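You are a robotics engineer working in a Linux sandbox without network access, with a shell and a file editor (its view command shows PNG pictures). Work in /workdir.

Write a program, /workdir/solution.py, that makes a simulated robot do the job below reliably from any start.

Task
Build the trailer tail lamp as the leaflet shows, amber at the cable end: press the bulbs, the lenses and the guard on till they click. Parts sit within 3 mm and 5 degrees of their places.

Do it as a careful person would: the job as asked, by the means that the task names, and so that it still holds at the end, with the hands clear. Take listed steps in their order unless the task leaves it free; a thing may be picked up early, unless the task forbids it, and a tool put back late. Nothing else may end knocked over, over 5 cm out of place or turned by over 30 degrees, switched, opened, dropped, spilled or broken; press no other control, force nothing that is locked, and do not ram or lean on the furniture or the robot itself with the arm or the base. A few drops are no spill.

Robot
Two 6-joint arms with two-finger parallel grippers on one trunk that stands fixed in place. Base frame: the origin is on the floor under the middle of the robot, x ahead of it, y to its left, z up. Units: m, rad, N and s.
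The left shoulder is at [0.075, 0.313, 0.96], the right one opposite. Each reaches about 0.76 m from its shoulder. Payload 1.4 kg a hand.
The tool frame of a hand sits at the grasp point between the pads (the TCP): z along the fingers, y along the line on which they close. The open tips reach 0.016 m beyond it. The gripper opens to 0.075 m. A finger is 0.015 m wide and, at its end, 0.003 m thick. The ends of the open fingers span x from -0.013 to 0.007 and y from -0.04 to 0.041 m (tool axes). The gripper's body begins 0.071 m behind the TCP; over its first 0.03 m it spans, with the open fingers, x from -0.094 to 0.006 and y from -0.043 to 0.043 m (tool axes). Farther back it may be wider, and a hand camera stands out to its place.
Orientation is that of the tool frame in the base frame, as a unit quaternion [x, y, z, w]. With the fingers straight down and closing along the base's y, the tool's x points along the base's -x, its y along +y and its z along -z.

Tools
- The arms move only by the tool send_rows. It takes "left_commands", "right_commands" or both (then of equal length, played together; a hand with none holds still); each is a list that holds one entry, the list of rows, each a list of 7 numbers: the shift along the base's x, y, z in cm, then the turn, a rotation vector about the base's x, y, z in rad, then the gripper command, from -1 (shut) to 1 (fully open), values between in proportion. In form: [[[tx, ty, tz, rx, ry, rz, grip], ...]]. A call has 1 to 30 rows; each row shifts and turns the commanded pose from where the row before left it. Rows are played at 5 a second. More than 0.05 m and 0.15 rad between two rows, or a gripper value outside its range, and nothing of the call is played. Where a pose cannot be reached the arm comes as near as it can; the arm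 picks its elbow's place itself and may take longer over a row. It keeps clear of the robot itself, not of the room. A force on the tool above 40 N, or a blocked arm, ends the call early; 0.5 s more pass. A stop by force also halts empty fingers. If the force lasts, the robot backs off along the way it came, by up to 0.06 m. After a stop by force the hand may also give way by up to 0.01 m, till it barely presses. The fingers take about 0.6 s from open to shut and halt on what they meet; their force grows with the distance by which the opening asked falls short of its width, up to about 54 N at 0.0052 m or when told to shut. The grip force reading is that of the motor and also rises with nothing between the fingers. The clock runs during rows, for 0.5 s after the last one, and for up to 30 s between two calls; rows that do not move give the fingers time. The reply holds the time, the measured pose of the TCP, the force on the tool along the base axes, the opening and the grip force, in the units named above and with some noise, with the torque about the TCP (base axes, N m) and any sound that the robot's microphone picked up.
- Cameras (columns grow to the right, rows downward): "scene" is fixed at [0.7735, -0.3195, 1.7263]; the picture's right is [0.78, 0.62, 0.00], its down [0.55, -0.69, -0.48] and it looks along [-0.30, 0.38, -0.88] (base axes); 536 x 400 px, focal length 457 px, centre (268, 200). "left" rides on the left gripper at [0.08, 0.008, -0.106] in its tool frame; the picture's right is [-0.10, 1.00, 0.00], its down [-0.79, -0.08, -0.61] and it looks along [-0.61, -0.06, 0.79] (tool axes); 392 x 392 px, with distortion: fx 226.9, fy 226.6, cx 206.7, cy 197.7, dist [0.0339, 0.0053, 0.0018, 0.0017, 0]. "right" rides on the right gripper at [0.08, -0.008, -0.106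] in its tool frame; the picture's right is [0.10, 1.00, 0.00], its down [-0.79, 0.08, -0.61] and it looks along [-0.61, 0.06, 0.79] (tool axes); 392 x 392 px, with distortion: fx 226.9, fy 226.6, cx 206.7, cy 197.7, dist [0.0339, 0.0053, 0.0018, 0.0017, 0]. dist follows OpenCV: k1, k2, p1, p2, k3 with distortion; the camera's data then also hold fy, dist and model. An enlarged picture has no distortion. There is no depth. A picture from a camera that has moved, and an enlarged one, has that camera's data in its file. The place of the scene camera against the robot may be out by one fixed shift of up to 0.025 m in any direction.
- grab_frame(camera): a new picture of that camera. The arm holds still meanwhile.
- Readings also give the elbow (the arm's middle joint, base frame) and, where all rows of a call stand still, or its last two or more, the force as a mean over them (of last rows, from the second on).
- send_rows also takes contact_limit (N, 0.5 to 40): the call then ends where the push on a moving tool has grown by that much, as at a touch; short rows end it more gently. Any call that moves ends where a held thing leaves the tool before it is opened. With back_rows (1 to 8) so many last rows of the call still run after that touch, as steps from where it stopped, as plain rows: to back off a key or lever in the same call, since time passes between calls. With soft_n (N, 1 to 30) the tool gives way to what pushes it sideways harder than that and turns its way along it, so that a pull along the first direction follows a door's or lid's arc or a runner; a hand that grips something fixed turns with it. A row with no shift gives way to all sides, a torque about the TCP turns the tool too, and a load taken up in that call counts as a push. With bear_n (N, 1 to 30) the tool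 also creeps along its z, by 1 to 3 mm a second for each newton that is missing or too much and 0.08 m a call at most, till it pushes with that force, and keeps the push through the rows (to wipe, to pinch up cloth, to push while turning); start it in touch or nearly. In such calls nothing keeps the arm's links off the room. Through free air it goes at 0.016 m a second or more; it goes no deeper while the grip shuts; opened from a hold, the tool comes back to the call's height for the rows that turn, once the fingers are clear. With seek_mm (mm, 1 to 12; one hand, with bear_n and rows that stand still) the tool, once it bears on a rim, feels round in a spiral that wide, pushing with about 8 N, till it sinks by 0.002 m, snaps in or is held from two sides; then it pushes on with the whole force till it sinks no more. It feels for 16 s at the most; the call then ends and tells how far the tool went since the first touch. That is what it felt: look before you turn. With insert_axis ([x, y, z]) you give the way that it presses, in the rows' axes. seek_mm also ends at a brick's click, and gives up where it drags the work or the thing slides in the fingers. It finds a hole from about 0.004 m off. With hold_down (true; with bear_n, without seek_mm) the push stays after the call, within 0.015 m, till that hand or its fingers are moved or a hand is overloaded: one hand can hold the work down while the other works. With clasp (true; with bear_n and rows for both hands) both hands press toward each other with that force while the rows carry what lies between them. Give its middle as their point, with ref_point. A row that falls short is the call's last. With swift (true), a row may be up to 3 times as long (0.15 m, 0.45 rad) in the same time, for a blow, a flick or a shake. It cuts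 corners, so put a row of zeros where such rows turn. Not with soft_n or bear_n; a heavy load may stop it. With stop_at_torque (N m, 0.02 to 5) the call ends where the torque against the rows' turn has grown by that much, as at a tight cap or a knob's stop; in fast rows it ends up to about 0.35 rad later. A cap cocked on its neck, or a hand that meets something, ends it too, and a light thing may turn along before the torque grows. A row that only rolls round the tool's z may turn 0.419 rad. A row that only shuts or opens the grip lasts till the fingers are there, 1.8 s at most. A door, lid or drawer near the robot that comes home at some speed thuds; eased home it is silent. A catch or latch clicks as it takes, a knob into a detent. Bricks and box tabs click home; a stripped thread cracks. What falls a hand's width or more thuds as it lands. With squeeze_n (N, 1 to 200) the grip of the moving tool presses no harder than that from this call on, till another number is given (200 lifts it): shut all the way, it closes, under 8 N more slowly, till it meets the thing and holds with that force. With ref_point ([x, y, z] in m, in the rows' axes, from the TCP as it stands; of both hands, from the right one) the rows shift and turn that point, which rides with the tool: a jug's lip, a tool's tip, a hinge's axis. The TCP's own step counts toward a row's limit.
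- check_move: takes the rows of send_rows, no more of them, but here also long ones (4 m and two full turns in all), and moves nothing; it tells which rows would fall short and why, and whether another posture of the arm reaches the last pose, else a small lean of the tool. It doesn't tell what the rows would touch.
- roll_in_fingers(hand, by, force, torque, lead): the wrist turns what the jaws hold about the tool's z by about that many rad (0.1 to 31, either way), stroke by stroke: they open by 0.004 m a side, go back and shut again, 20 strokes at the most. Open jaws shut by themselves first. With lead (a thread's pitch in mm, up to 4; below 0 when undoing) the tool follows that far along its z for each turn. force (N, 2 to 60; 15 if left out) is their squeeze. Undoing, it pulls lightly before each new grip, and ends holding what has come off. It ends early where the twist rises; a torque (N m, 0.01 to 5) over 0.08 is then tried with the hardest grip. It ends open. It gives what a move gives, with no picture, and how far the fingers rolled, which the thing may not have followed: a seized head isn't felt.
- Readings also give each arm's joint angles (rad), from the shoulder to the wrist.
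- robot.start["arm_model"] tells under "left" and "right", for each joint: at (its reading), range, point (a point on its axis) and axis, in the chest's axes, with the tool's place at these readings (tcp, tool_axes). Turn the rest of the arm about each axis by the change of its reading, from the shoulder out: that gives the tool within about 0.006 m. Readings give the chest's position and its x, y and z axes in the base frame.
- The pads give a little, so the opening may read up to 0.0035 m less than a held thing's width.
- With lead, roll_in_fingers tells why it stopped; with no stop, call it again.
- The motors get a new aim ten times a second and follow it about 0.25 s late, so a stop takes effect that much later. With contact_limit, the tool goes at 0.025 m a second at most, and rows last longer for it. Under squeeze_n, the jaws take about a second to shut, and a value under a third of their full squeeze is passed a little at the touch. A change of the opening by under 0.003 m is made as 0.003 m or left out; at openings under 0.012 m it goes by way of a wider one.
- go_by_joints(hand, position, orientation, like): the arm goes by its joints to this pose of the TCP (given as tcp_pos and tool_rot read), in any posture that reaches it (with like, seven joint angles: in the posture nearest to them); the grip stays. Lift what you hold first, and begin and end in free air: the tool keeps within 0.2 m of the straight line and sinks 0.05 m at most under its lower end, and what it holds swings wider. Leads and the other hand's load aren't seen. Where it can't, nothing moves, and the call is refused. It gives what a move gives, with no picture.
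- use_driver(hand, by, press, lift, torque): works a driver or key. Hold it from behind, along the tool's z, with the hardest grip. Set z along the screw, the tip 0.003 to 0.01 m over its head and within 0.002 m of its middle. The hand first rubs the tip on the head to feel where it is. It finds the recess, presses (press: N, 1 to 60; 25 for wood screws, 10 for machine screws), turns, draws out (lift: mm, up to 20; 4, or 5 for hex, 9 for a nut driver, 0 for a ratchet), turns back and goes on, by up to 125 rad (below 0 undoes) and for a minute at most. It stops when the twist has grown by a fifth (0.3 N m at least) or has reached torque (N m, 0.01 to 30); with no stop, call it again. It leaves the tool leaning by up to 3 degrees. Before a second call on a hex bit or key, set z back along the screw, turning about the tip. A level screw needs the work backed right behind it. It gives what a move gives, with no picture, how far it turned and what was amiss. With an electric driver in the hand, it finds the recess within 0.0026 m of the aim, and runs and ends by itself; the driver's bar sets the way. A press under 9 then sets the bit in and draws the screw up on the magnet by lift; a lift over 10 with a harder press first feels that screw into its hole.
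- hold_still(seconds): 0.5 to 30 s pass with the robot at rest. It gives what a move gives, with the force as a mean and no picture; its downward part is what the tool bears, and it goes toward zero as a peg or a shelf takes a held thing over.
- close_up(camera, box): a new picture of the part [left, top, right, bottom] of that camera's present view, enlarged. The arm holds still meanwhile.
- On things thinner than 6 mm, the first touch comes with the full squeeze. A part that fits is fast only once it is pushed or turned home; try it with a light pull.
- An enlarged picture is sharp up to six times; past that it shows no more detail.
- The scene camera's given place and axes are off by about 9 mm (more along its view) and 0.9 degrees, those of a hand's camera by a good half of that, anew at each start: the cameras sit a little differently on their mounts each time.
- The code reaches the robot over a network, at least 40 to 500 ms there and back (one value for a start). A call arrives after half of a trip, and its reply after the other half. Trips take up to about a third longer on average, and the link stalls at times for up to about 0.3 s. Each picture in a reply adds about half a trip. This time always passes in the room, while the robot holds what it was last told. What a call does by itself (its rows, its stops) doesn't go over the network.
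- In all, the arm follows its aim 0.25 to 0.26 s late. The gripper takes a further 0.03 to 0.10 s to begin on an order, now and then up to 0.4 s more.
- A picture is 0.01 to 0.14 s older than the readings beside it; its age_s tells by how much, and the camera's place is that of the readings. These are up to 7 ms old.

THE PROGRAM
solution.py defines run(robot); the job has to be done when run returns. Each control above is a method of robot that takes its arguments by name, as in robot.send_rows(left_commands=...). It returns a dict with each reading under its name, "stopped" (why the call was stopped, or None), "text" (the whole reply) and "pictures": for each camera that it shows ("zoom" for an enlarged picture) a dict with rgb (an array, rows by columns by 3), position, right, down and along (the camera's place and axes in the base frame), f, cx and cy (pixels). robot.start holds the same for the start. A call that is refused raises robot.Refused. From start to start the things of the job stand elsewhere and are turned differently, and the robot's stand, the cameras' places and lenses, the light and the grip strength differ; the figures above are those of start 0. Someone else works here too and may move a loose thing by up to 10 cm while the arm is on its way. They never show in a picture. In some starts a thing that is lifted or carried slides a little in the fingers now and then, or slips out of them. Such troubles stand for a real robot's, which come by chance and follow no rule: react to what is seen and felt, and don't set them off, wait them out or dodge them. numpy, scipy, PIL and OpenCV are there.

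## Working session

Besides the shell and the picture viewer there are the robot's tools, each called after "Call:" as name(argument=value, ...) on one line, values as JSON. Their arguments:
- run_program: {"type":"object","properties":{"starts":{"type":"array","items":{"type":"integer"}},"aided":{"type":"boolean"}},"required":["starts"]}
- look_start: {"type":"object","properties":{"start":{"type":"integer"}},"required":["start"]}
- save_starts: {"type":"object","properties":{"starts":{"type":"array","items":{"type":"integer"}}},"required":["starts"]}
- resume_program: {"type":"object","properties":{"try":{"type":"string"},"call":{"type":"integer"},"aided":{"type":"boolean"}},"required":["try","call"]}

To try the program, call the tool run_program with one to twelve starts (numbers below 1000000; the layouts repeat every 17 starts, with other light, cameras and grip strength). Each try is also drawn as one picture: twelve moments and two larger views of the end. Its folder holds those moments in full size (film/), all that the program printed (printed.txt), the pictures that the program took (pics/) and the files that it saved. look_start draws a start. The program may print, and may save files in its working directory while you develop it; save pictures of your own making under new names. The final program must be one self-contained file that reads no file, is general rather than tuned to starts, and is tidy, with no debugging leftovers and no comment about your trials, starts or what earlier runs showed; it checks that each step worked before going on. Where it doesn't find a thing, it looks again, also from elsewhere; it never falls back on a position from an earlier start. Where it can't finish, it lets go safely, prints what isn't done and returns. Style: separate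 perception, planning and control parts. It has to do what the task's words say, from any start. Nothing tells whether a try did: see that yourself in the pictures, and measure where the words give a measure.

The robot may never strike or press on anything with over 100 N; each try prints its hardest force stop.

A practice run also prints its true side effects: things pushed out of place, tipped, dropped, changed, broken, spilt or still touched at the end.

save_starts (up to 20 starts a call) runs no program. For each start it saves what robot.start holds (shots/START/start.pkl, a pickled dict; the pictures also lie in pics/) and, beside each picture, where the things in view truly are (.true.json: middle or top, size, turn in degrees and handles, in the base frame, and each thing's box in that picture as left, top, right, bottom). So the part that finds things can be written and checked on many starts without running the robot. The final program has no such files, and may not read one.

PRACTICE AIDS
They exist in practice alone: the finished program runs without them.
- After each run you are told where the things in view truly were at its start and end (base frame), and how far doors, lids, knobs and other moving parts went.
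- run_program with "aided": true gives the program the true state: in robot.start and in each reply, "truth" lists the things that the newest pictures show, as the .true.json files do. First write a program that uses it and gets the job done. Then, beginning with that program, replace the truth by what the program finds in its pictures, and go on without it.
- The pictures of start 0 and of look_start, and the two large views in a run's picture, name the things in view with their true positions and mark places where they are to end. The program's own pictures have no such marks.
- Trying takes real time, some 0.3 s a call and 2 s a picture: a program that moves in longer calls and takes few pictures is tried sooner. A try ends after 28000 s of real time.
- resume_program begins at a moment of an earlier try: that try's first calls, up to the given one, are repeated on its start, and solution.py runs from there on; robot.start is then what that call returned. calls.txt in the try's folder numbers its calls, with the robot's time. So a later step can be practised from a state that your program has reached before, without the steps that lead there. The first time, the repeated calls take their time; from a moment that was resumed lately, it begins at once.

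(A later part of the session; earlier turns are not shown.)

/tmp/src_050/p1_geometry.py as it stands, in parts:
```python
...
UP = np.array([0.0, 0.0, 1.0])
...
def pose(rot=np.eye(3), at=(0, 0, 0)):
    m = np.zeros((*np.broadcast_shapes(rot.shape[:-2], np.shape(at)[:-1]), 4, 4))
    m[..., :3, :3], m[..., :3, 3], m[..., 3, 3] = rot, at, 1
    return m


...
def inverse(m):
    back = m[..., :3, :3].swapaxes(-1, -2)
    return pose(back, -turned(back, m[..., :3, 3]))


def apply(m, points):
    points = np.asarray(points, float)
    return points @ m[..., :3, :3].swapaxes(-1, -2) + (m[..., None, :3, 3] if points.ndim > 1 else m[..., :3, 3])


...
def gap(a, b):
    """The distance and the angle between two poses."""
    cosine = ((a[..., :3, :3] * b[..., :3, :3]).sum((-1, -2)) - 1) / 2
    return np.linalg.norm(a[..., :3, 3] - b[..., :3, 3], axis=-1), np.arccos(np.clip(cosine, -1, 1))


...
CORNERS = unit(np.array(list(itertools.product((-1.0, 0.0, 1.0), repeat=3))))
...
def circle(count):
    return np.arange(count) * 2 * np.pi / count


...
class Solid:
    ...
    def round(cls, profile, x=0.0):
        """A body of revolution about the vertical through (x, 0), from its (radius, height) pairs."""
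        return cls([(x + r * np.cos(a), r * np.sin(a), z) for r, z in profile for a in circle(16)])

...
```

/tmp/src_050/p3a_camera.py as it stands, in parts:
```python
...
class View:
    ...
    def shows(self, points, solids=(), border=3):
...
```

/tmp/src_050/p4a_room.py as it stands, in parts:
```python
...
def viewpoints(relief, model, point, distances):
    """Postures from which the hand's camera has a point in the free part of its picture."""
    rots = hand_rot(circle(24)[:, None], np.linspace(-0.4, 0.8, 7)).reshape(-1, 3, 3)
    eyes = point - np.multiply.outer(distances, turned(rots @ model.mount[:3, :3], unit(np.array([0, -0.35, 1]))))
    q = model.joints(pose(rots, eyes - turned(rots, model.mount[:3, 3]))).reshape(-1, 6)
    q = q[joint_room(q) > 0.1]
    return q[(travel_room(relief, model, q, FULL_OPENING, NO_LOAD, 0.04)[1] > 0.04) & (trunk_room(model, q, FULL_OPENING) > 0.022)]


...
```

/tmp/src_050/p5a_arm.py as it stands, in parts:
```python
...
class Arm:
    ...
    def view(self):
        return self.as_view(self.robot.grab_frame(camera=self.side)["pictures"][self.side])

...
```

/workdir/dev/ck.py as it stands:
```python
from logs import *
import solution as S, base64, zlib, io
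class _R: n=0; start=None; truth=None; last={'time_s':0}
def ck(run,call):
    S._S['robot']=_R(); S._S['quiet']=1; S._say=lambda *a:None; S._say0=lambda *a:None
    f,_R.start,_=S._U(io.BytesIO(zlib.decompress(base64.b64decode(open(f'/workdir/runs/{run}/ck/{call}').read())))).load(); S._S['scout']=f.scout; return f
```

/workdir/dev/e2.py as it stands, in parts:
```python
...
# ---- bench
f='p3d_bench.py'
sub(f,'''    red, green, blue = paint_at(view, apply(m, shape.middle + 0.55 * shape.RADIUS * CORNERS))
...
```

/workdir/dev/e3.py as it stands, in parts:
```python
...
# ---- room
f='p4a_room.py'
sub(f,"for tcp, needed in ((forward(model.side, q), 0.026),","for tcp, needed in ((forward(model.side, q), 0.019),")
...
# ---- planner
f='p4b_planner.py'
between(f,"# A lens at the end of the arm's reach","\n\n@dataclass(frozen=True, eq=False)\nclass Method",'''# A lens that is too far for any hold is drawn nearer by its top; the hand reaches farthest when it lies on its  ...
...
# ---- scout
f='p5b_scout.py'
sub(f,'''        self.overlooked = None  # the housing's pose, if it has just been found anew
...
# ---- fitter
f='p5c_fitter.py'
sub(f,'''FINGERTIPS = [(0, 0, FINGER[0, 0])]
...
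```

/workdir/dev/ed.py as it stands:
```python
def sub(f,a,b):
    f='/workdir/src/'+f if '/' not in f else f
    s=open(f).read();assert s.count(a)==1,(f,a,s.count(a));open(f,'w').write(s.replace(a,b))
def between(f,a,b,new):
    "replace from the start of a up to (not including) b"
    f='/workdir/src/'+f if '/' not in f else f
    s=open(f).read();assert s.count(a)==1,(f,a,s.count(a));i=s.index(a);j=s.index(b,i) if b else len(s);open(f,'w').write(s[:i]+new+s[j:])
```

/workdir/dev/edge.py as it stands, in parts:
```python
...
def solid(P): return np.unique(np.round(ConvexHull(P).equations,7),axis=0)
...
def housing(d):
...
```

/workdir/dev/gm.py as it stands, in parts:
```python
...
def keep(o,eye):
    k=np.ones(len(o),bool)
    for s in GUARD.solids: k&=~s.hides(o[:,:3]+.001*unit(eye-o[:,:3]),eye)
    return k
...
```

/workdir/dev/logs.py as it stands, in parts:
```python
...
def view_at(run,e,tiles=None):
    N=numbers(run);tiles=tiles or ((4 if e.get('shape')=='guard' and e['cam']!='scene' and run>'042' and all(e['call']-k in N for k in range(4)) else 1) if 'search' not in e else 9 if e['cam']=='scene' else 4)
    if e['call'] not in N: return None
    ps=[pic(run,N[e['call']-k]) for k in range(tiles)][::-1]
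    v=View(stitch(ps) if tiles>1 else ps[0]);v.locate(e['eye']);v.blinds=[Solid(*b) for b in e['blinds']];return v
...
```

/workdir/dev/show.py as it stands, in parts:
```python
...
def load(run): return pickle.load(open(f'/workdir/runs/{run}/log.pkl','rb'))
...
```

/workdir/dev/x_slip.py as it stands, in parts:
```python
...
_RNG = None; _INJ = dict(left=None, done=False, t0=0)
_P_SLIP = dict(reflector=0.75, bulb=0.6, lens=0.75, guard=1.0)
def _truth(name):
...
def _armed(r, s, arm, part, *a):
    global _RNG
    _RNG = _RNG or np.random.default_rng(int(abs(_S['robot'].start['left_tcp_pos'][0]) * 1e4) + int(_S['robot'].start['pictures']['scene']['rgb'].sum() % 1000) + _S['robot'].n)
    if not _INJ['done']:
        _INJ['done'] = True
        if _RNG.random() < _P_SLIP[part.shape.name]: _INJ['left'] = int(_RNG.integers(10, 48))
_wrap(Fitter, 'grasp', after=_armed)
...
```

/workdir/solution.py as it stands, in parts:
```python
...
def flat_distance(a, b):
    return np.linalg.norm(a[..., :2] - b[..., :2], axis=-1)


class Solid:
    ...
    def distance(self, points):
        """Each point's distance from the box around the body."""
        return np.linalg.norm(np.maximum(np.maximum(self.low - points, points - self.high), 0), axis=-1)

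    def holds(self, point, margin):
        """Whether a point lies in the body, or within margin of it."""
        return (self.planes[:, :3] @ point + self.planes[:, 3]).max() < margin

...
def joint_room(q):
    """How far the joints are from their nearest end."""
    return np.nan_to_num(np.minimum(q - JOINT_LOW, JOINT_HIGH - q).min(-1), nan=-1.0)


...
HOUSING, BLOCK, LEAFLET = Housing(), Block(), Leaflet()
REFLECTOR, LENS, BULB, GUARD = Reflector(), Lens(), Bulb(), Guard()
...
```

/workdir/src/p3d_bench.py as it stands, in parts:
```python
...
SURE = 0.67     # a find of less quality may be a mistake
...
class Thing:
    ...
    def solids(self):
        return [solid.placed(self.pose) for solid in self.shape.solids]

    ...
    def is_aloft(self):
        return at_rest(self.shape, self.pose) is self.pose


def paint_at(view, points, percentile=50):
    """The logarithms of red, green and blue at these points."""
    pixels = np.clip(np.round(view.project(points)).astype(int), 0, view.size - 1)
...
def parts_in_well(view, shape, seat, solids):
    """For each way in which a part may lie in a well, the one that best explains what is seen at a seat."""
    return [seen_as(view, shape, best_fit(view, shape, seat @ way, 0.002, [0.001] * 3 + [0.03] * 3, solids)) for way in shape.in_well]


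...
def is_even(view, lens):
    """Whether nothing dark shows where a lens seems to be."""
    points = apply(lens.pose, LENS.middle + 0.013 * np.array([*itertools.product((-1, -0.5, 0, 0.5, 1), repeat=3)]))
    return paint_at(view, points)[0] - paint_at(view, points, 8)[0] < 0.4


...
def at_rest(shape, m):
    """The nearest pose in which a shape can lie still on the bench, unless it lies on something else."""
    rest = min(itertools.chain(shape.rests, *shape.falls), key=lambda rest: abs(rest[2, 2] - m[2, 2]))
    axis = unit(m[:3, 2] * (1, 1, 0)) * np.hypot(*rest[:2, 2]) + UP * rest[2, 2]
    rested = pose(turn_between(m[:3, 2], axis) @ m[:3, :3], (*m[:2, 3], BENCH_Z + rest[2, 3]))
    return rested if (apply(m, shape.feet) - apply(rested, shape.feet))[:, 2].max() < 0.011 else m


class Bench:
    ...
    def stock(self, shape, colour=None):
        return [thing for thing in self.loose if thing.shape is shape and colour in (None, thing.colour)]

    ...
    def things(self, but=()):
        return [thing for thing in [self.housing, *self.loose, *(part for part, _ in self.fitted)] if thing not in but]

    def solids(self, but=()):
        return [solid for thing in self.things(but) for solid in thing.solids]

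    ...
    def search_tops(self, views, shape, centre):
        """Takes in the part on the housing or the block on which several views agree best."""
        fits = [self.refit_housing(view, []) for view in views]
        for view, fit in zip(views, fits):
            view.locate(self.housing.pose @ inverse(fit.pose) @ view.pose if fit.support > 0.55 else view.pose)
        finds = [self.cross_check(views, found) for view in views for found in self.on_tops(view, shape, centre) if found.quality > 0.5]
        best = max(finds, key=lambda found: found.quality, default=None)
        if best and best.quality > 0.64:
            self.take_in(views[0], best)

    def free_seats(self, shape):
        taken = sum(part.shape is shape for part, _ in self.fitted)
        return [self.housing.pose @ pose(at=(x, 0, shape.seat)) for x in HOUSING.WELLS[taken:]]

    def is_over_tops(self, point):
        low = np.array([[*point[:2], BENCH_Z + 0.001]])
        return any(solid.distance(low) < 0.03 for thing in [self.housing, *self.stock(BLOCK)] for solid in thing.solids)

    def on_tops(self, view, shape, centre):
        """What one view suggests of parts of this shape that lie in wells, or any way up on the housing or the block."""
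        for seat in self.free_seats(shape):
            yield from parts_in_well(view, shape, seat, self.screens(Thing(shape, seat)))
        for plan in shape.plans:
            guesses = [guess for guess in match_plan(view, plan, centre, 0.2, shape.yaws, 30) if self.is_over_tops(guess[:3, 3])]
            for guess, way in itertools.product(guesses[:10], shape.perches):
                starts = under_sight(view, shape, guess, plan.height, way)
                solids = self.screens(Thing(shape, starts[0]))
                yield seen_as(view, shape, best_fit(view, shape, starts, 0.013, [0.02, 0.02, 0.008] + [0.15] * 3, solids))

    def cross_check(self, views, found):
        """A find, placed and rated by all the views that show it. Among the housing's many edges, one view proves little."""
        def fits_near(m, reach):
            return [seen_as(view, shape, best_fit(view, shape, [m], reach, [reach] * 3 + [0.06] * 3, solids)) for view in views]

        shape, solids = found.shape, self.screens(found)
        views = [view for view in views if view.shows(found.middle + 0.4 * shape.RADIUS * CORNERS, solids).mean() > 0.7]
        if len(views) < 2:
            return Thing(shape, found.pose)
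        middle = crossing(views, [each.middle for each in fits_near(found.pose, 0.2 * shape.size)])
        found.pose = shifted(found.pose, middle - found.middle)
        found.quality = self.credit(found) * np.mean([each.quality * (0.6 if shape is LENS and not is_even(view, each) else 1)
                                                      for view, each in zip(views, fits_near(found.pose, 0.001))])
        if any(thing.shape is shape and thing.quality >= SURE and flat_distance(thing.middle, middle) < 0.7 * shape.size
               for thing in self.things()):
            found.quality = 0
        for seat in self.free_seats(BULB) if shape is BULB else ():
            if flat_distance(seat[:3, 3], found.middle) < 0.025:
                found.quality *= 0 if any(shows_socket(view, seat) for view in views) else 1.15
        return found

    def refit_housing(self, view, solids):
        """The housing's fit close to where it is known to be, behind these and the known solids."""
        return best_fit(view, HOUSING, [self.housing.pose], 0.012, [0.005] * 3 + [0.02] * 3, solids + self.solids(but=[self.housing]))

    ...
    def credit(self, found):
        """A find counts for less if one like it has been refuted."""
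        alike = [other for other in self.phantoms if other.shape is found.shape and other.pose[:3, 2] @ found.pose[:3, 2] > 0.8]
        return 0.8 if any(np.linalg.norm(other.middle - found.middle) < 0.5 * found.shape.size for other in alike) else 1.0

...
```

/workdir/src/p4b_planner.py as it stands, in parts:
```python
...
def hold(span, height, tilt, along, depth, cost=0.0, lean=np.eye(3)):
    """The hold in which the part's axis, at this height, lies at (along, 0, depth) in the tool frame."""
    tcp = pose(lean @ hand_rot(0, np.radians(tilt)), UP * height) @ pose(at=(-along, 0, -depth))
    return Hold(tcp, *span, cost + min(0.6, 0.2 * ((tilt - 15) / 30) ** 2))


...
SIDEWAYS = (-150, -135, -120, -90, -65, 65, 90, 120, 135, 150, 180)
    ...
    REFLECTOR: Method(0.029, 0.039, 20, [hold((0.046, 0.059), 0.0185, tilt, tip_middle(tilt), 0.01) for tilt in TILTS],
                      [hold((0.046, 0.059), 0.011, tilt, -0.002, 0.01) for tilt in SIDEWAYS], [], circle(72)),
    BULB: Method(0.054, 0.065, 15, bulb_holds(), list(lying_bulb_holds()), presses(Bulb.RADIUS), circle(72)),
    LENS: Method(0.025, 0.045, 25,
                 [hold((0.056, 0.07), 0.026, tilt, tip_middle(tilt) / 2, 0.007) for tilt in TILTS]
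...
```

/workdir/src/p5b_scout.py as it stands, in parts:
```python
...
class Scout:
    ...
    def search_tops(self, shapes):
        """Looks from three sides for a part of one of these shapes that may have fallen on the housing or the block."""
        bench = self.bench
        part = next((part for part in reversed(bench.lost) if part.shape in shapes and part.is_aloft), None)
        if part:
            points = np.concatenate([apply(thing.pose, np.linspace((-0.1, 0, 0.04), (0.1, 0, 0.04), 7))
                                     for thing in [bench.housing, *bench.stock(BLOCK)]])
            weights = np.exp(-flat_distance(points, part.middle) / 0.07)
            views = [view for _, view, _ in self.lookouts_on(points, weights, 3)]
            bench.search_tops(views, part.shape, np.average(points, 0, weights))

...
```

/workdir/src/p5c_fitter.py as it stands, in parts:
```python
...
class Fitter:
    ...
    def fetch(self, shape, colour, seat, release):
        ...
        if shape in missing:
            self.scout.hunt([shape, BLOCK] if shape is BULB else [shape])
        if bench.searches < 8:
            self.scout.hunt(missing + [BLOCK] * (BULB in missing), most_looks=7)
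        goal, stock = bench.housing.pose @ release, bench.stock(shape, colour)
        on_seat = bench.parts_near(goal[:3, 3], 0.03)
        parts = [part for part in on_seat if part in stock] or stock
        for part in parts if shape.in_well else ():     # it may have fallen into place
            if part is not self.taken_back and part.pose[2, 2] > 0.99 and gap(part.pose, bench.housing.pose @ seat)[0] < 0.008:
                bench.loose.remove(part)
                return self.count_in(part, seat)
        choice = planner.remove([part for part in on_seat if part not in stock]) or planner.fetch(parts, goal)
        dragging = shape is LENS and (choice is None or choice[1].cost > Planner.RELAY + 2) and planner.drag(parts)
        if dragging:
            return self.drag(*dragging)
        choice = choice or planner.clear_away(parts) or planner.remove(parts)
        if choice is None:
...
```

```bash
cd /workdir/dev && export OMP_NUM_THREADS=1 && grep -n "def hides" -A10 ../src/p1_geometry.py; cat > tp.py <<'EOF'
"tp.py run:topscall ... : search_tops on its logged views"
from ck import *
import time
def setup(arg):
    run,c0=arg.split(':');c0=int(c0)
    c=max(int(x) for x in os.listdir(f'/workdir/runs/{run}/ck') if int(x)<c0-10)
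    f=ck(run,c);b=f.bench;lost=[p for p in b.lost if p.is_aloft][-1]
    es=[e for e in load(run) if e.get('fine') and e['call']<=c0][-3:]
    return f,b,lost,[view_at(run,e) for e in es]
if __name__=='__main__':
  for arg in sys.argv[1:]:
    f,b,lost,vs=setup(arg);shape=lost.shape
    finds=[];cc=b.cross_check;b.cross_check=lambda v,x:(finds.append(cc(v,x)),finds[-1])[1];t=time.time()
    sup=[round(float(b.refit_housing(v,[]).support),2) for v in vs]
    b.search_tops(vs,shape,lost.middle)
    finds.sort(key=lambda x:-x.quality);keep=[]
    for x in finds:
        if not any(np.linalg.norm(k.middle-x.middle)<0.003 and k.pose[:3,2]@x.pose[:3,2]>0.995 for k in keep): keep.append(x)
    print(arg,sup,'%.0fs'%(time.time()-t),' | '.join('%.2f%s %s %d°'%(x.quality,x.colour[:1],(apply(inverse(b.housing.pose),x.middle)*1000).round().astype(int),np.degrees(np.arccos(np.clip(x.pose[2,2],-1,1)))) for x in keep[:4]))
    print('   seats',[[round(float(parts_in_well(v,shape,s,b.housing.solids)[0].quality),2) for v in vs] for s in b.free_seats(shape)])
EOF
python3 tp.py 056_start115:179 056_start117:110 056_start118:156 056_start115:110
```

```text
135:    def hides(self, points, eye):
136-        """Which points the body hides from the eye."""
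137-        length = np.linalg.norm(eye - points, axis=1)
138-        slope = (eye - points) @ self.planes[:, :3].T / length[:, None]
139-        slope[np.abs(slope) < 1e-9] = 1e-9
140-        t = -(points @ self.planes[:, :3].T + self.planes[:, 3]) / slope
141-        enter, leave = np.where(slope < 0, t, -9).max(1), np.where(slope > 0, t, 9).min(1)
142-        return (leave > np.maximum(enter, 0) + 0.0015) & (enter < length)
143-
056_start115:179 [0.73, 0.88, 0.86] 53s 0.52 [107  -6  40] 26° | 0.51 [-29  -3  36] 31° | 0.51 [101  -6  41] 139° | 0.47 [ 70 -36  37] 89°
   seats [[0.88, 0.83, 0.84], [0.37, 0.4, 0.39], [0.0, 0.4, 0.37]]
056_start117:110 [0.88, 0.91, 0.95] 57s 0.62 [ -58 -125   51] 128° | 0.60 [ -52 -124   53] 54° | 0.56 [ -72 -127   45] 53° | 0.56 [  -6 -139   49] 41°
   seats [[0.86, 0.88, 0.83], [0.36, 0.39, 0.35], [0.35, 0.36, 0.44], [0.0, 0.34, 0.35]]
056_start118:156 [0.91, 0.91, 0.83] 55s 0.68 [-102    0   32] 12° | 0.58 [-104    0   42] 14° | 0.48 [19 14 49] 60° | 0.48 [28 -5 38] 123°
   seats [[0.85, 0.83, 0.91], [0.39, 0.49, 0.39], [0.36, 0.43, 0.38], [0.18, 0.0, 0.22]]
056_start115:110 [0.89, 0.92, 0.92] 58s 0.86 [-103    0   31] 4° | 0.59 [-100   -4   36] 142° | 0.56 [-96  -2  41] 143° | 0.55 [-34  -4  31] 158°
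   seats [[0.91, 0.86, 0.9], [0.51, 0.43, 0.41], [0.53, 0.41, 0.35], [0.37, 0.0, 0.3]]
```

```bash
cd /workdir/dev && export OMP_NUM_THREADS=1 && cat > e.py <<'EOF'
from ed import *
sub('p3d_bench.py', '''        views = [view for view in views if view.shows(found.middle + 0.4 * shape.RADIUS * CORNERS, solids).mean() > 0.7]
''', '''        top = found.middle + shape.RADIUS * (0.6 * UP + 0.3 * CORNERS)
        views = [view for view in views if view.shows(top, solids).mean() > 0.7]
''')
sub('p3d_bench.py', '''        best = max(finds, key=lambda found: found.quality, default=None)
''', '''        best = max(finds, key=lambda found: found.quality + 0.04 * any(map(found.sits_on, self.free_seats(shape))), default=None)
''')
sub('p3d_bench.py', '''        return at_rest(self.shape, self.pose) is self.pose
''', '''        return at_rest(self.shape, self.pose) is self.pose

    def sits_on(self, seat):
        return self.pose[2, 2] > 0.99 and gap(self.pose, seat)[0] < 0.008
''')
sub('p5c_fitter.py', 'part.pose[2, 2] > 0.99 and gap(part.pose, bench.housing.pose @ seat)[0] < 0.008:', 'part.sits_on(bench.housing.pose @ seat):')
sub('p4b_planner.py', '''                      [hold((0.046, 0.059), 0.011, tilt, -0.002, 0.01) for tilt in SIDEWAYS], [], circle(72)),
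''', '''                      [hold((0.046, 0.059), 0.011, tilt, -0.002, 0.01) for tilt in SIDEWAYS]
                      + [hold((0.046, 0.059), *rim, -0.003, 0.0145, 3) for rim in ((0.02, 0), (0.002, 180))], [], circle(72)),
''')
EOF
python3 e.py; cd ..; ./build.sh; cd dev; sed -i '/seats/d' tp.py; (python3 tp.py 056_start115:179 056_start117:110 056_start111:168 & python3 tp.py 056_start118:156 056_start111:542 056_start111:791; wait); W=250 ./tr.sh 056_start115 185 191 | cut -c1-330; grep -h "out of reach" ../runs/05[056]*/trace.txt | grep TEXT | cut -c1-300
```

```text
2696 solution.py
056_start118:156 [0.91, 0.91, 0.83] 54s 0.88 [-102    0   31] 0° | 0.74 [-103   -1   32] 8° | 0.71 [-102   -1   33] 11° | 0.68 [-102    0   32] 12°
056_start111:542 [0.75, 0.86, 0.73] 32s 0.81a [-102    3   51] 15° | 0.81a [-101    2   53] 14° | 0.77a [-102   -1   42] 163° | 0.71a [-101    4   51] 4°
056_start111:791 [0.76, 0.67, 0.74] 31s 0.81c [102   0  48] 1° | 0.76c [100   0  40] 177° | 0.74c [102   0  49] 15° | 0.70c [99  0 40] 160°
056_start115:179 [0.73, 0.88, 0.86] 56s 0.85 [-34  -1  30] 0° | 0.77 [-35  -1  31] 6° | 0.77 [80 28 25] 53° | 0.58 [-1 29 23] 54°
056_start117:110 [0.88, 0.91, 0.95] 59s 0.86 [-102    0   31] 0° | 0.75 [-102    0   30] 179° | 0.74 [-102    0   32] 10° | 0.62 [ -58 -125   51] 128°
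056_start111:168 [0.81, 0.79, 0.71] 58s 0.83 [28  4 45] 8° | 0.82 [28  4 45] 1° | 0.73 [28  4 46] 11° | 0.51 [99 -3 28] 157°
 189 search [538 1 760] miss ['reflector'] cpu 3
 190 TEXT ['left hand out of reach, approached as far as the arm can: row 1 (row 1: joint 4 at its end (1 is at the shoulder); short by 0.011 m and 0.017 rad)']
 190 !!! SETBACK the left arm was stopped: out of reach
 298       TEXT ['left hand out of reach, approached as far as the arm can: row 1 (row 1: joint 4 at its end (1 is at the shoulder); short by 0.024 m and 0.07 rad)']
 190       TEXT ['left hand out of reach, approached as far as the arm can: row 1 (row 1: joint 4 at its end (1 is at the shoulder); short by 0.011 m and 0.017 rad)']
```

```bash
cd /workdir/dev && export OMP_NUM_THREADS=1 && grep -n "^JOINT_\|^PARKED" -A1 ../src/p2_kinematics.py; cat > t1.py <<'EOF'
from ck import *
f=ck('056_start115',190);print(f.scout.arms['left'].q,f.scout.arms['left'].lag)
f=ck('055_start114',298);print(f.scout.arms['left'].q,f.scout.arms['left'].lag)
EOF
python3 t1.py
```

```text
11:JOINT_LOW = np.array([-2.0, -1.536, ELBOW_BEND + 0.1, -1.536, -1.536, -2.059])
12:JOINT_HIGH = np.array([2.0, 2.059, 3.054, 1.536, 1.536, 2.059])
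13-FULL_OPENING, NO_LOAD = 0.075, np.zeros((0, 3))
14:PARKED = {side: np.array([1.8 * np.sign(foot[1]), -0.1, 1.7, 1.3, 0, 0]) for side, foot in ARM_FOOT.items()}
15-
[-0.841  1.008  0.442  1.52  -0.352  1.749] [-0.01  -0.06   0.06  -0.06  -0.036 -0.007]
[-0.325  1.254  0.316  1.475  0.369 -1.883] [-0.008 -0.06   0.06  -0.06  -0.024 -0.007]
```

```bash
cd /workdir/dev && export OMP_NUM_THREADS=1 && cat > e.py <<'EOF'
from ed import *
sub('p4a_room.py', '    q = q[joint_room(q) > 0.1]\n', '    q = q[(joint_room(q) > 0.1) & (q[:, 2] > 0.7)]     # a stretched arm sags to the end of its elbow\'s range\n')
between('p3d_bench.py', '    def is_over_tops', '    def on_tops', '''    def tops(self):
        return [self.housing, *self.stock(BLOCK)]

    def is_over_tops(self, point):
        return any(solid.distance(point) < 0.03 for thing in self.tops() for solid in thing.solids)

    def clashes(self, found):
        """Whether a find reaches into the housing's plate or the block, or is a part that is known already."""
        points = apply(found.pose, found.shape.points)
        return (any(body.holds(point, -0.004) for thing in self.tops() for body in thing.solids[:1] for point in points)
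                or any(flat_distance(thing.middle, found.middle) < 0.7 * found.shape.size
                       for thing in self.things() if thing.shape is found.shape and thing.quality >= SURE))

''')
between('p3d_bench.py', '        found.quality = self.credit(found) * np.mean(', '        for seat in self.free_seats(BULB)', '''        if self.clashes(found):
            return Thing(shape, found.pose)
        found.quality = self.credit(found) * np.mean([each.quality * (0.6 if shape is LENS and not is_even(view, each) else 1)
                                                      for view, each in zip(views, fits_near(found.pose, 0.001))])
''')
sub('p3d_bench.py', 'any(solid.distance(point) < 0.03 for thing in self.tops() for solid in thing.solids)', 'any(thing.solids[0].holds(point, 0.03) for thing in self.tops())')
sub('p5b_scout.py', '''            points = np.concatenate([apply(thing.pose, np.linspace((-0.1, 0, 0.04), (0.1, 0, 0.04), 7))
                                     for thing in [bench.housing, *bench.stock(BLOCK)]])
''', '''            points = np.concatenate([apply(top.pose, np.linspace((-0.1, 0, 0.04), (0.1, 0, 0.04), 7)) for top in bench.tops()])
''')
sub('/workdir/dev/x_slip.py', '_RNG.integers(10, 48)', '_RNG.integers(5, 42)')
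sub('/workdir/dev/x_slip.py', 'reflector=0.75, bulb=0.6', 'reflector=0.5, bulb=0.75')
EOF
python3 e.py; cd ..; ./build.sh; cd dev; (python3 tp.py 056_start115:179 & python3 tp.py 056_start111:542; wait); cd ..;  cat dev/x_slip.py >> solution.py; python3 -c "import solution"
```

```text
2703 solution.py
056_start111:542 [0.75, 0.86, 0.73] 29s 0.81a [-102    3   51] 15° | 0.81a [-101    2   53] 14° | 0.71a [-101    4   51] 4° | 0.56a [-99   2  50] 146°
056_start115:179 [0.73, 0.88, 0.86] 51s 0.85 [-34  -1  30] 0° | 0.77 [-35  -1  31] 6° | 0.52 [107  -6  40] 26° | 0.51 [101  -6  41] 139°
```

Call:
run_program(starts=[115,117,118,109], aided=true)

```text
start 115: the program ran to its end; ended at 2083 s after 711 calls; force stops 0; side effects: none; picture: runs/057_start115/film.png
truly, at the start (base frame, m): tail lamp housing middle [0.502, -0.165, 0.757], turned -92.0 degrees; reflector middle [0.687, 0.081, 0.751], turned 10.0 degrees; reflector middle [0.508, 0.215, 0.751], turned -64.0 degrees; reflector middle [0.52, 0.074, 0.751], turned -139.0 degrees; reflector middle [0.608, 0.164, 0.751], turned 148.0 degrees; amber bulb middle [0.325, -0.207, 0.75], turned -107.0 degrees; amber lens middle [0.394, -0.53, 0.763], turned 136.0 degrees; clear bulb middle [0.402, -0.034, 0.75], turned 100.0 degrees; red lens middle [0.507, -0.557, 0.763], turned -176.0 degrees; clear bulb middle [0.414, -0.338, 0.75], turned 91.0 degrees; red lens middle [0.493, -0.419, 0.763], turned 110.0 degrees; clear bulb middle [0.365, -0.152, 0.765], turned -90.0 degrees; white lens middle [0.694, -0.442, 0.763], turned 26.0 degrees; stone guard middle [0.624, -0.117, 0.771], turned -95.0 degrees
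truly, at the end (base frame, m): tail lamp housing middle [0.502, -0.165, 0.757], turned -92.0 degrees; reflector middle [0.5, -0.22, 0.769], turned -7.0 degrees; reflector middle [0.502, -0.151, 0.769], turned -79.0 degrees; reflector middle [0.504, 0.016, 0.76], turned -126.0 degrees; reflector middle [0.504, -0.083, 0.769], turned 129.0 degrees; amber bulb middle [0.325, -0.207, 0.75], turned -107.0 degrees; amber lens middle [0.394, -0.53, 0.763], turned 136.0 degrees; clear bulb middle [0.402, -0.034, 0.75], turned 100.0 degrees; red lens middle [0.507, -0.557, 0.763], turned -176.0 degrees; clear bulb middle [0.414, -0.338, 0.75], turned 91.0 degrees; red lens middle [0.493, -0.419, 0.763], turned 110.0 degrees; clear bulb middle [0.365, -0.152, 0.765], turned -90.0 degrees; white lens middle [0.694, -0.442, 0.763], turned 26.0 degrees; stone guard middle [0.624, -0.117, 0.771], turned -95.0 degrees
Setback: the left arm was stopped: the held thing left the tool
Setback: the left arm was stopped: the held thing left the tool
Setback: the left arm was stopped: the held thing left the tool
Setback: no reflector for this place can be taken
Setback: the reflector is not where it was
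Setback: the reflector is not where it was
Setback: the reflector is not where it was
FAILED reflector 
Not done: reflector, amber bulb, clear bulb, clear bulb, clear bulb, amber lens, red lens, red lens, clear lens, guard

start 117: the program ran to its end; ended at 1212 s after 491 calls; force stops 0; side effects: none; picture: runs/057_start117/film.png
truly, at the start (base frame, m): tail lamp housing middle [0.409, 0.071, 0.757], turned 144.0 degrees; reflector middle [0.418, 0.296, 0.751], turned 87.0 degrees; reflector middle [0.211, 0.278, 0.751], turned -11.0 degrees; reflector middle [0.274, 0.47, 0.751], turned -96.0 degrees; reflector middle [0.3, 0.337, 0.751], turned -78.0 degrees; amber bulb middle [0.353, -0.144, 0.75], turned -101.0 degrees; amber lens middle [0.644, -0.146, 0.763], turned 127.0 degrees; clear bulb middle [0.184, 0.066, 0.75], turned 146.0 degrees; red lens middle [0.691, -0.25, 0.763], turned -166.0 degrees; clear bulb middle [0.562, -0.12, 0.75], turned 170.0 degrees; red lens middle [0.529, -0.192, 0.763], turned 150.0 degrees; clear bulb middle [0.256, -0.052, 0.75], turned -113.0 degrees; white lens middle [0.712, -0.096, 0.763], turned -55.0 degrees; stone guard middle [0.537, 0.117, 0.771], turned -48.0 degrees
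truly, at the end (base frame, m): tail lamp housing middle [0.409, 0.071, 0.757], turned 144.0 degrees; reflector middle [0.365, 0.104, 0.769], turned -54.0 degrees; reflector middle [0.359, 0.331, 0.751], turned -122.0 degrees; reflector middle [0.474, 0.023, 0.769], turned 45.0 degrees; reflector middle [0.42, 0.064, 0.769], turned -134.0 degrees; amber bulb middle [0.353, -0.144, 0.75], turned -101.0 degrees; amber lens middle [0.644, -0.146, 0.763], turned 127.0 degrees; clear bulb middle [0.184, 0.066, 0.75], turned 146.0 degrees; red lens middle [0.691, -0.25, 0.763], turned -166.0 degrees; clear bulb middle [0.562, -0.12, 0.75], turned 170.0 degrees; red lens middle [0.529, -0.192, 0.763], turned 150.0 degrees; clear bulb middle [0.256, -0.052, 0.75], turned -113.0 degrees; white lens middle [0.712, -0.096, 0.763], turned -55.0 degrees; stone guard middle [0.537, 0.117, 0.771], turned -48.0 degrees; end cover middle [-0.226, 0.7, 0.755], turned -45.0 degrees; carb cleaner can middle [0.255, 0.834, 0.838], turned -36.0 degrees
Setback: the left arm was stopped: the held thing left the tool
Setback: the left arm was stopped: the held thing left the tool
Setback: the left arm was stopped: the held thing left the tool
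FAILED reflector 
Not done: reflector, amber bulb, clear bulb, clear bulb, clear bulb, amber lens, red lens, red lens, clear lens, guard

start 118: the program ran to its end; ended at 2605 s after 1066 calls; force stops 0; side effects: none; picture: runs/057_start118/film.png
truly, at the start (base frame, m): tail lamp housing middle [0.386, 0.069, 0.757], turned -48.0 degrees; reflector middle [0.196, 0.088, 0.751], turned -40.0 degrees; reflector middle [0.49, 0.25, 0.751], turned -157.0 degrees; reflector middle [0.208, 0.351, 0.751], turned -148.0 degrees; reflector middle [0.269, 0.288, 0.751], turned -35.0 degrees; amber bulb middle [0.302, -0.078, 0.75], turned -117.0 degrees; amber lens middle [0.635, -0.248, 0.763], turned -119.0 degrees; clear bulb middle [0.246, 0.016, 0.75], turned 117.0 degrees; red lens middle [0.738, -0.206, 0.763], turned -2.0 degrees; clear bulb middle [0.497, -0.143, 0.75], turned -138.0 degrees; red lens middle [0.593, -0.086, 0.763], turned 85.0 degrees; clear bulb middle [0.273, -0.038, 0.75], turned -95.0 degrees; white lens middle [0.693, -0.036, 0.763], turned 77.0 degrees; stone guard middle [0.489, 0.117, 0.771], turned -50.0 degrees
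truly, at the end (base frame, m): tail lamp housing middle [0.387, 0.065, 0.757], turned -49.0 degrees; reflector middle [0.467, -0.026, 0.769], turned 27.0 degrees; reflector middle [0.422, 0.025, 0.769], turned 62.0 degrees; amber lens middle [0.332, 0.126, 0.785], turned -33.0 degrees; clear bulb middle [0.422, 0.024, 0.778], turned -134.0 degrees; red lens middle [0.557, -0.22, 0.763], turned -92.0 degrees; red lens middle [0.377, 0.075, 0.785], turned 124.0 degrees; clear bulb middle [0.467, -0.027, 0.778], turned -31.0 degrees; white lens middle [0.693, -0.036, 0.763], turned 77.0 degrees; stone guard middle [0.508, 0.22, 0.771], turned -49.0 degrees; end cover middle [-0.226, 0.7, 0.755], turned -45.0 degrees; carb cleaner can middle [0.254, 0.834, 0.838], turned -36.0 degrees
Setback: the left arm was stopped: the held thing left the tool
Setback: the left arm was stopped: the held thing left the tool
Setback: the left arm was stopped: the held thing left the tool
Setback: the left arm was stopped: the held thing left the tool
Setback: the bulb did not go into its seat
Setback: the left arm was stopped: the held thing left the tool
Setback: the left arm was stopped: the held thing left the tool
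Setback: the bulb did not go into its seat
Setback: the right arm was stopped: the held thing left the tool
Setback: the right arm was stopped: the held thing left the tool
Setback: the right arm was stopped: the held thing left the tool
Setback: no lens for this place can be taken
Setback: the lens did not go into its seat
Setback: the lens did not go into its seat
Setback: the lens did not go into its seat
Setback: the lens did not go into its seat
FAILED lens red
Not done: red lens, clear lens, guard

start 109: the program ran to its end; ended at 1902 s after 844 calls; force stops 0; side effects: none; picture: runs/057_start109/film.png
truly, at the start (base frame, m): tail lamp housing middle [0.38, -0.26, 0.757], turned -90.0 degrees; reflector middle [0.186, -0.332, 0.751], turned -128.0 degrees; reflector middle [0.483, 0.003, 0.751], turned -17.0 degrees; reflector middle [0.636, -0.028, 0.751], turned 146.0 degrees; reflector middle [0.577, -0.101, 0.751], turned -172.0 degrees; amber bulb middle [0.265, -0.308, 0.765], turned -90.0 degrees; amber lens middle [0.281, -0.542, 0.763], turned 122.0 degrees; clear bulb middle [0.3, -0.207, 0.751], turned -115.0 degrees; red lens middle [0.586, -0.636, 0.763], turned -96.0 degrees; clear bulb middle [0.299, -0.413, 0.75], turned -149.0 degrees; red lens middle [0.494, -0.607, 0.763], turned -26.0 degrees; clear bulb middle [0.265, -0.252, 0.765], turned -90.0 degrees; white lens middle [0.598, -0.522, 0.763], turned -128.0 degrees; stone guard middle [0.52, -0.316, 0.771], turned 80.0 degrees
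truly, at the end (base frame, m): tail lamp housing middle [0.38, -0.26, 0.757], turned -90.0 degrees; reflector middle [0.381, -0.382, 0.769], turned 141.0 degrees; reflector middle [0.38, -0.178, 0.769], turned -121.0 degrees; reflector middle [0.38, -0.313, 0.769], turned 98.0 degrees; reflector middle [0.379, -0.246, 0.769], turned 143.0 degrees; amber bulb middle [0.38, -0.178, 0.778], turned -94.0 degrees; amber lens middle [0.38, -0.178, 0.785], turned 72.0 degrees; clear bulb middle [0.38, -0.382, 0.778], turned -73.0 degrees; red lens middle [0.369, -0.507, 0.763], turned 146.0 degrees; clear bulb middle [0.38, -0.314, 0.778], turned -88.0 degrees; red lens middle [0.38, -0.246, 0.785], turned 46.0 degrees; clear bulb middle [0.38, -0.246, 0.778], turned -105.0 degrees; white lens middle [0.598, -0.522, 0.763], turned -128.0 degrees; stone guard middle [0.523, -0.316, 0.771], turned 79.0 degrees
Setback: the fingers missed the reflector
Setback: the right arm was stopped: the held thing left the tool
Setback: the right arm was stopped: the held thing left the tool
Setback: the right arm was stopped: the held thing left the tool
Setback: the right arm was stopped: the held thing left the tool
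Setback: the right arm was stopped: the held thing left the tool
Setback: something is in the way of the right hand
Setback: something is in the way of the right hand
Setback: the place for the lens is taken
Setback: the place for the lens is taken
Setback: the place for the lens is taken
Setback: the place for the lens is taken
Setback: the place for the lens is taken
Setback: the place for the lens is taken
Setback: the place for the lens is taken
Setback: the place for the lens is taken
Setback: the place for the lens is taken
Setback: the place for the lens is taken
FAILED lens red
Not done: red lens, clear lens, guard
```

```bash
cd /workdir; ls; ls tries 2>/dev/null | tail -12; wc -l src/*.py; cat build.sh; cat dev/inj.sh; cat dev/tr.sh; cat dev/sum.sh
```

```text
__pycache__
build.sh
dev
mont.py
pics
runs
shots
solution.py
src
src_old
start0
v
    17 src/p0_head.py
   143 src/p1_geometry.py
   121 src/p2_kinematics.py
   308 src/p3a_camera.py
   168 src/p3b_shapes.py
   127 src/p3c_parts.py
   357 src/p3d_bench.py
   173 src/p4a_room.py
   350 src/p4b_planner.py
   210 src/p5a_arm.py
   248 src/p5b_scout.py
   319 src/p5c_fitter.py
    39 src/p6_job.py
  2580 total
#!/bin/bash
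# build.sh [final | RUN CALL [PARTS]]
cd /workdir; cat src/p*.py > solution.py; [ "$1" = final ] || cat dev/trace.py >> solution.py
[ -n "$2" ] && printf '_CK = "%s"; _PARTS = %s\n' "$(cat runs/$1/ck/$2)" ${3:-99} >> solution.py
python3 -c "import solution" && wc -l solution.py
#!/bin/bash
for r in "$@"; do echo "== $r"; W=430 /workdir/dev/tr.sh $r | grep -E "INJECT|TRUTH|!!! [SFT]|=== |tops" | grep -v "held thing left the tool$" | sed -E "s/'tilt', //g; s/'//g; s/ housing.*//; s/ t=[0-9]+//; s/,//g" | uniq -f1 | cut -c1-190; done
#!/bin/bash
# tr.sh run from to : compact trace
awk -v a=${2:-0} -v b=${3:-99999} '$1>=a && $1<=b' /workdir/runs/$1/trace.txt | sed -E 's/ +/ /g; s/np.float64//; s/array//; s/ creep [0-9.]+//; s/\[ /[/g; s/\. / /g; s/\.\]/]/g; s/(search \[[^]]*\]).*\| miss/\1 miss/' | grep -v "TEXT ..stops so far[^,]*, the hardest at [0-9]* N..$" | uniq | cut -c1-${W:-170}
#!/bin/bash
# sum.sh RUNNUMBER : one line per start
for d in /workdir/runs/$1_start*; do echo "${d##*_start} snaps $(grep -c 'heard: snap' $d/trace.txt) $(grep TEXT $d/trace.txt | grep -v "\['heard: snap'\]" | sed 's/  */ /g' | cut -c1-90 | tr '\n' ';') | $(grep -E '!!!' $d/trace.txt | sed 's/!!! //; s/SETBACK the//; s/  */ /g; s/\[.*//' | cut -c1-40 | tr '\n' ';')"; done
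```

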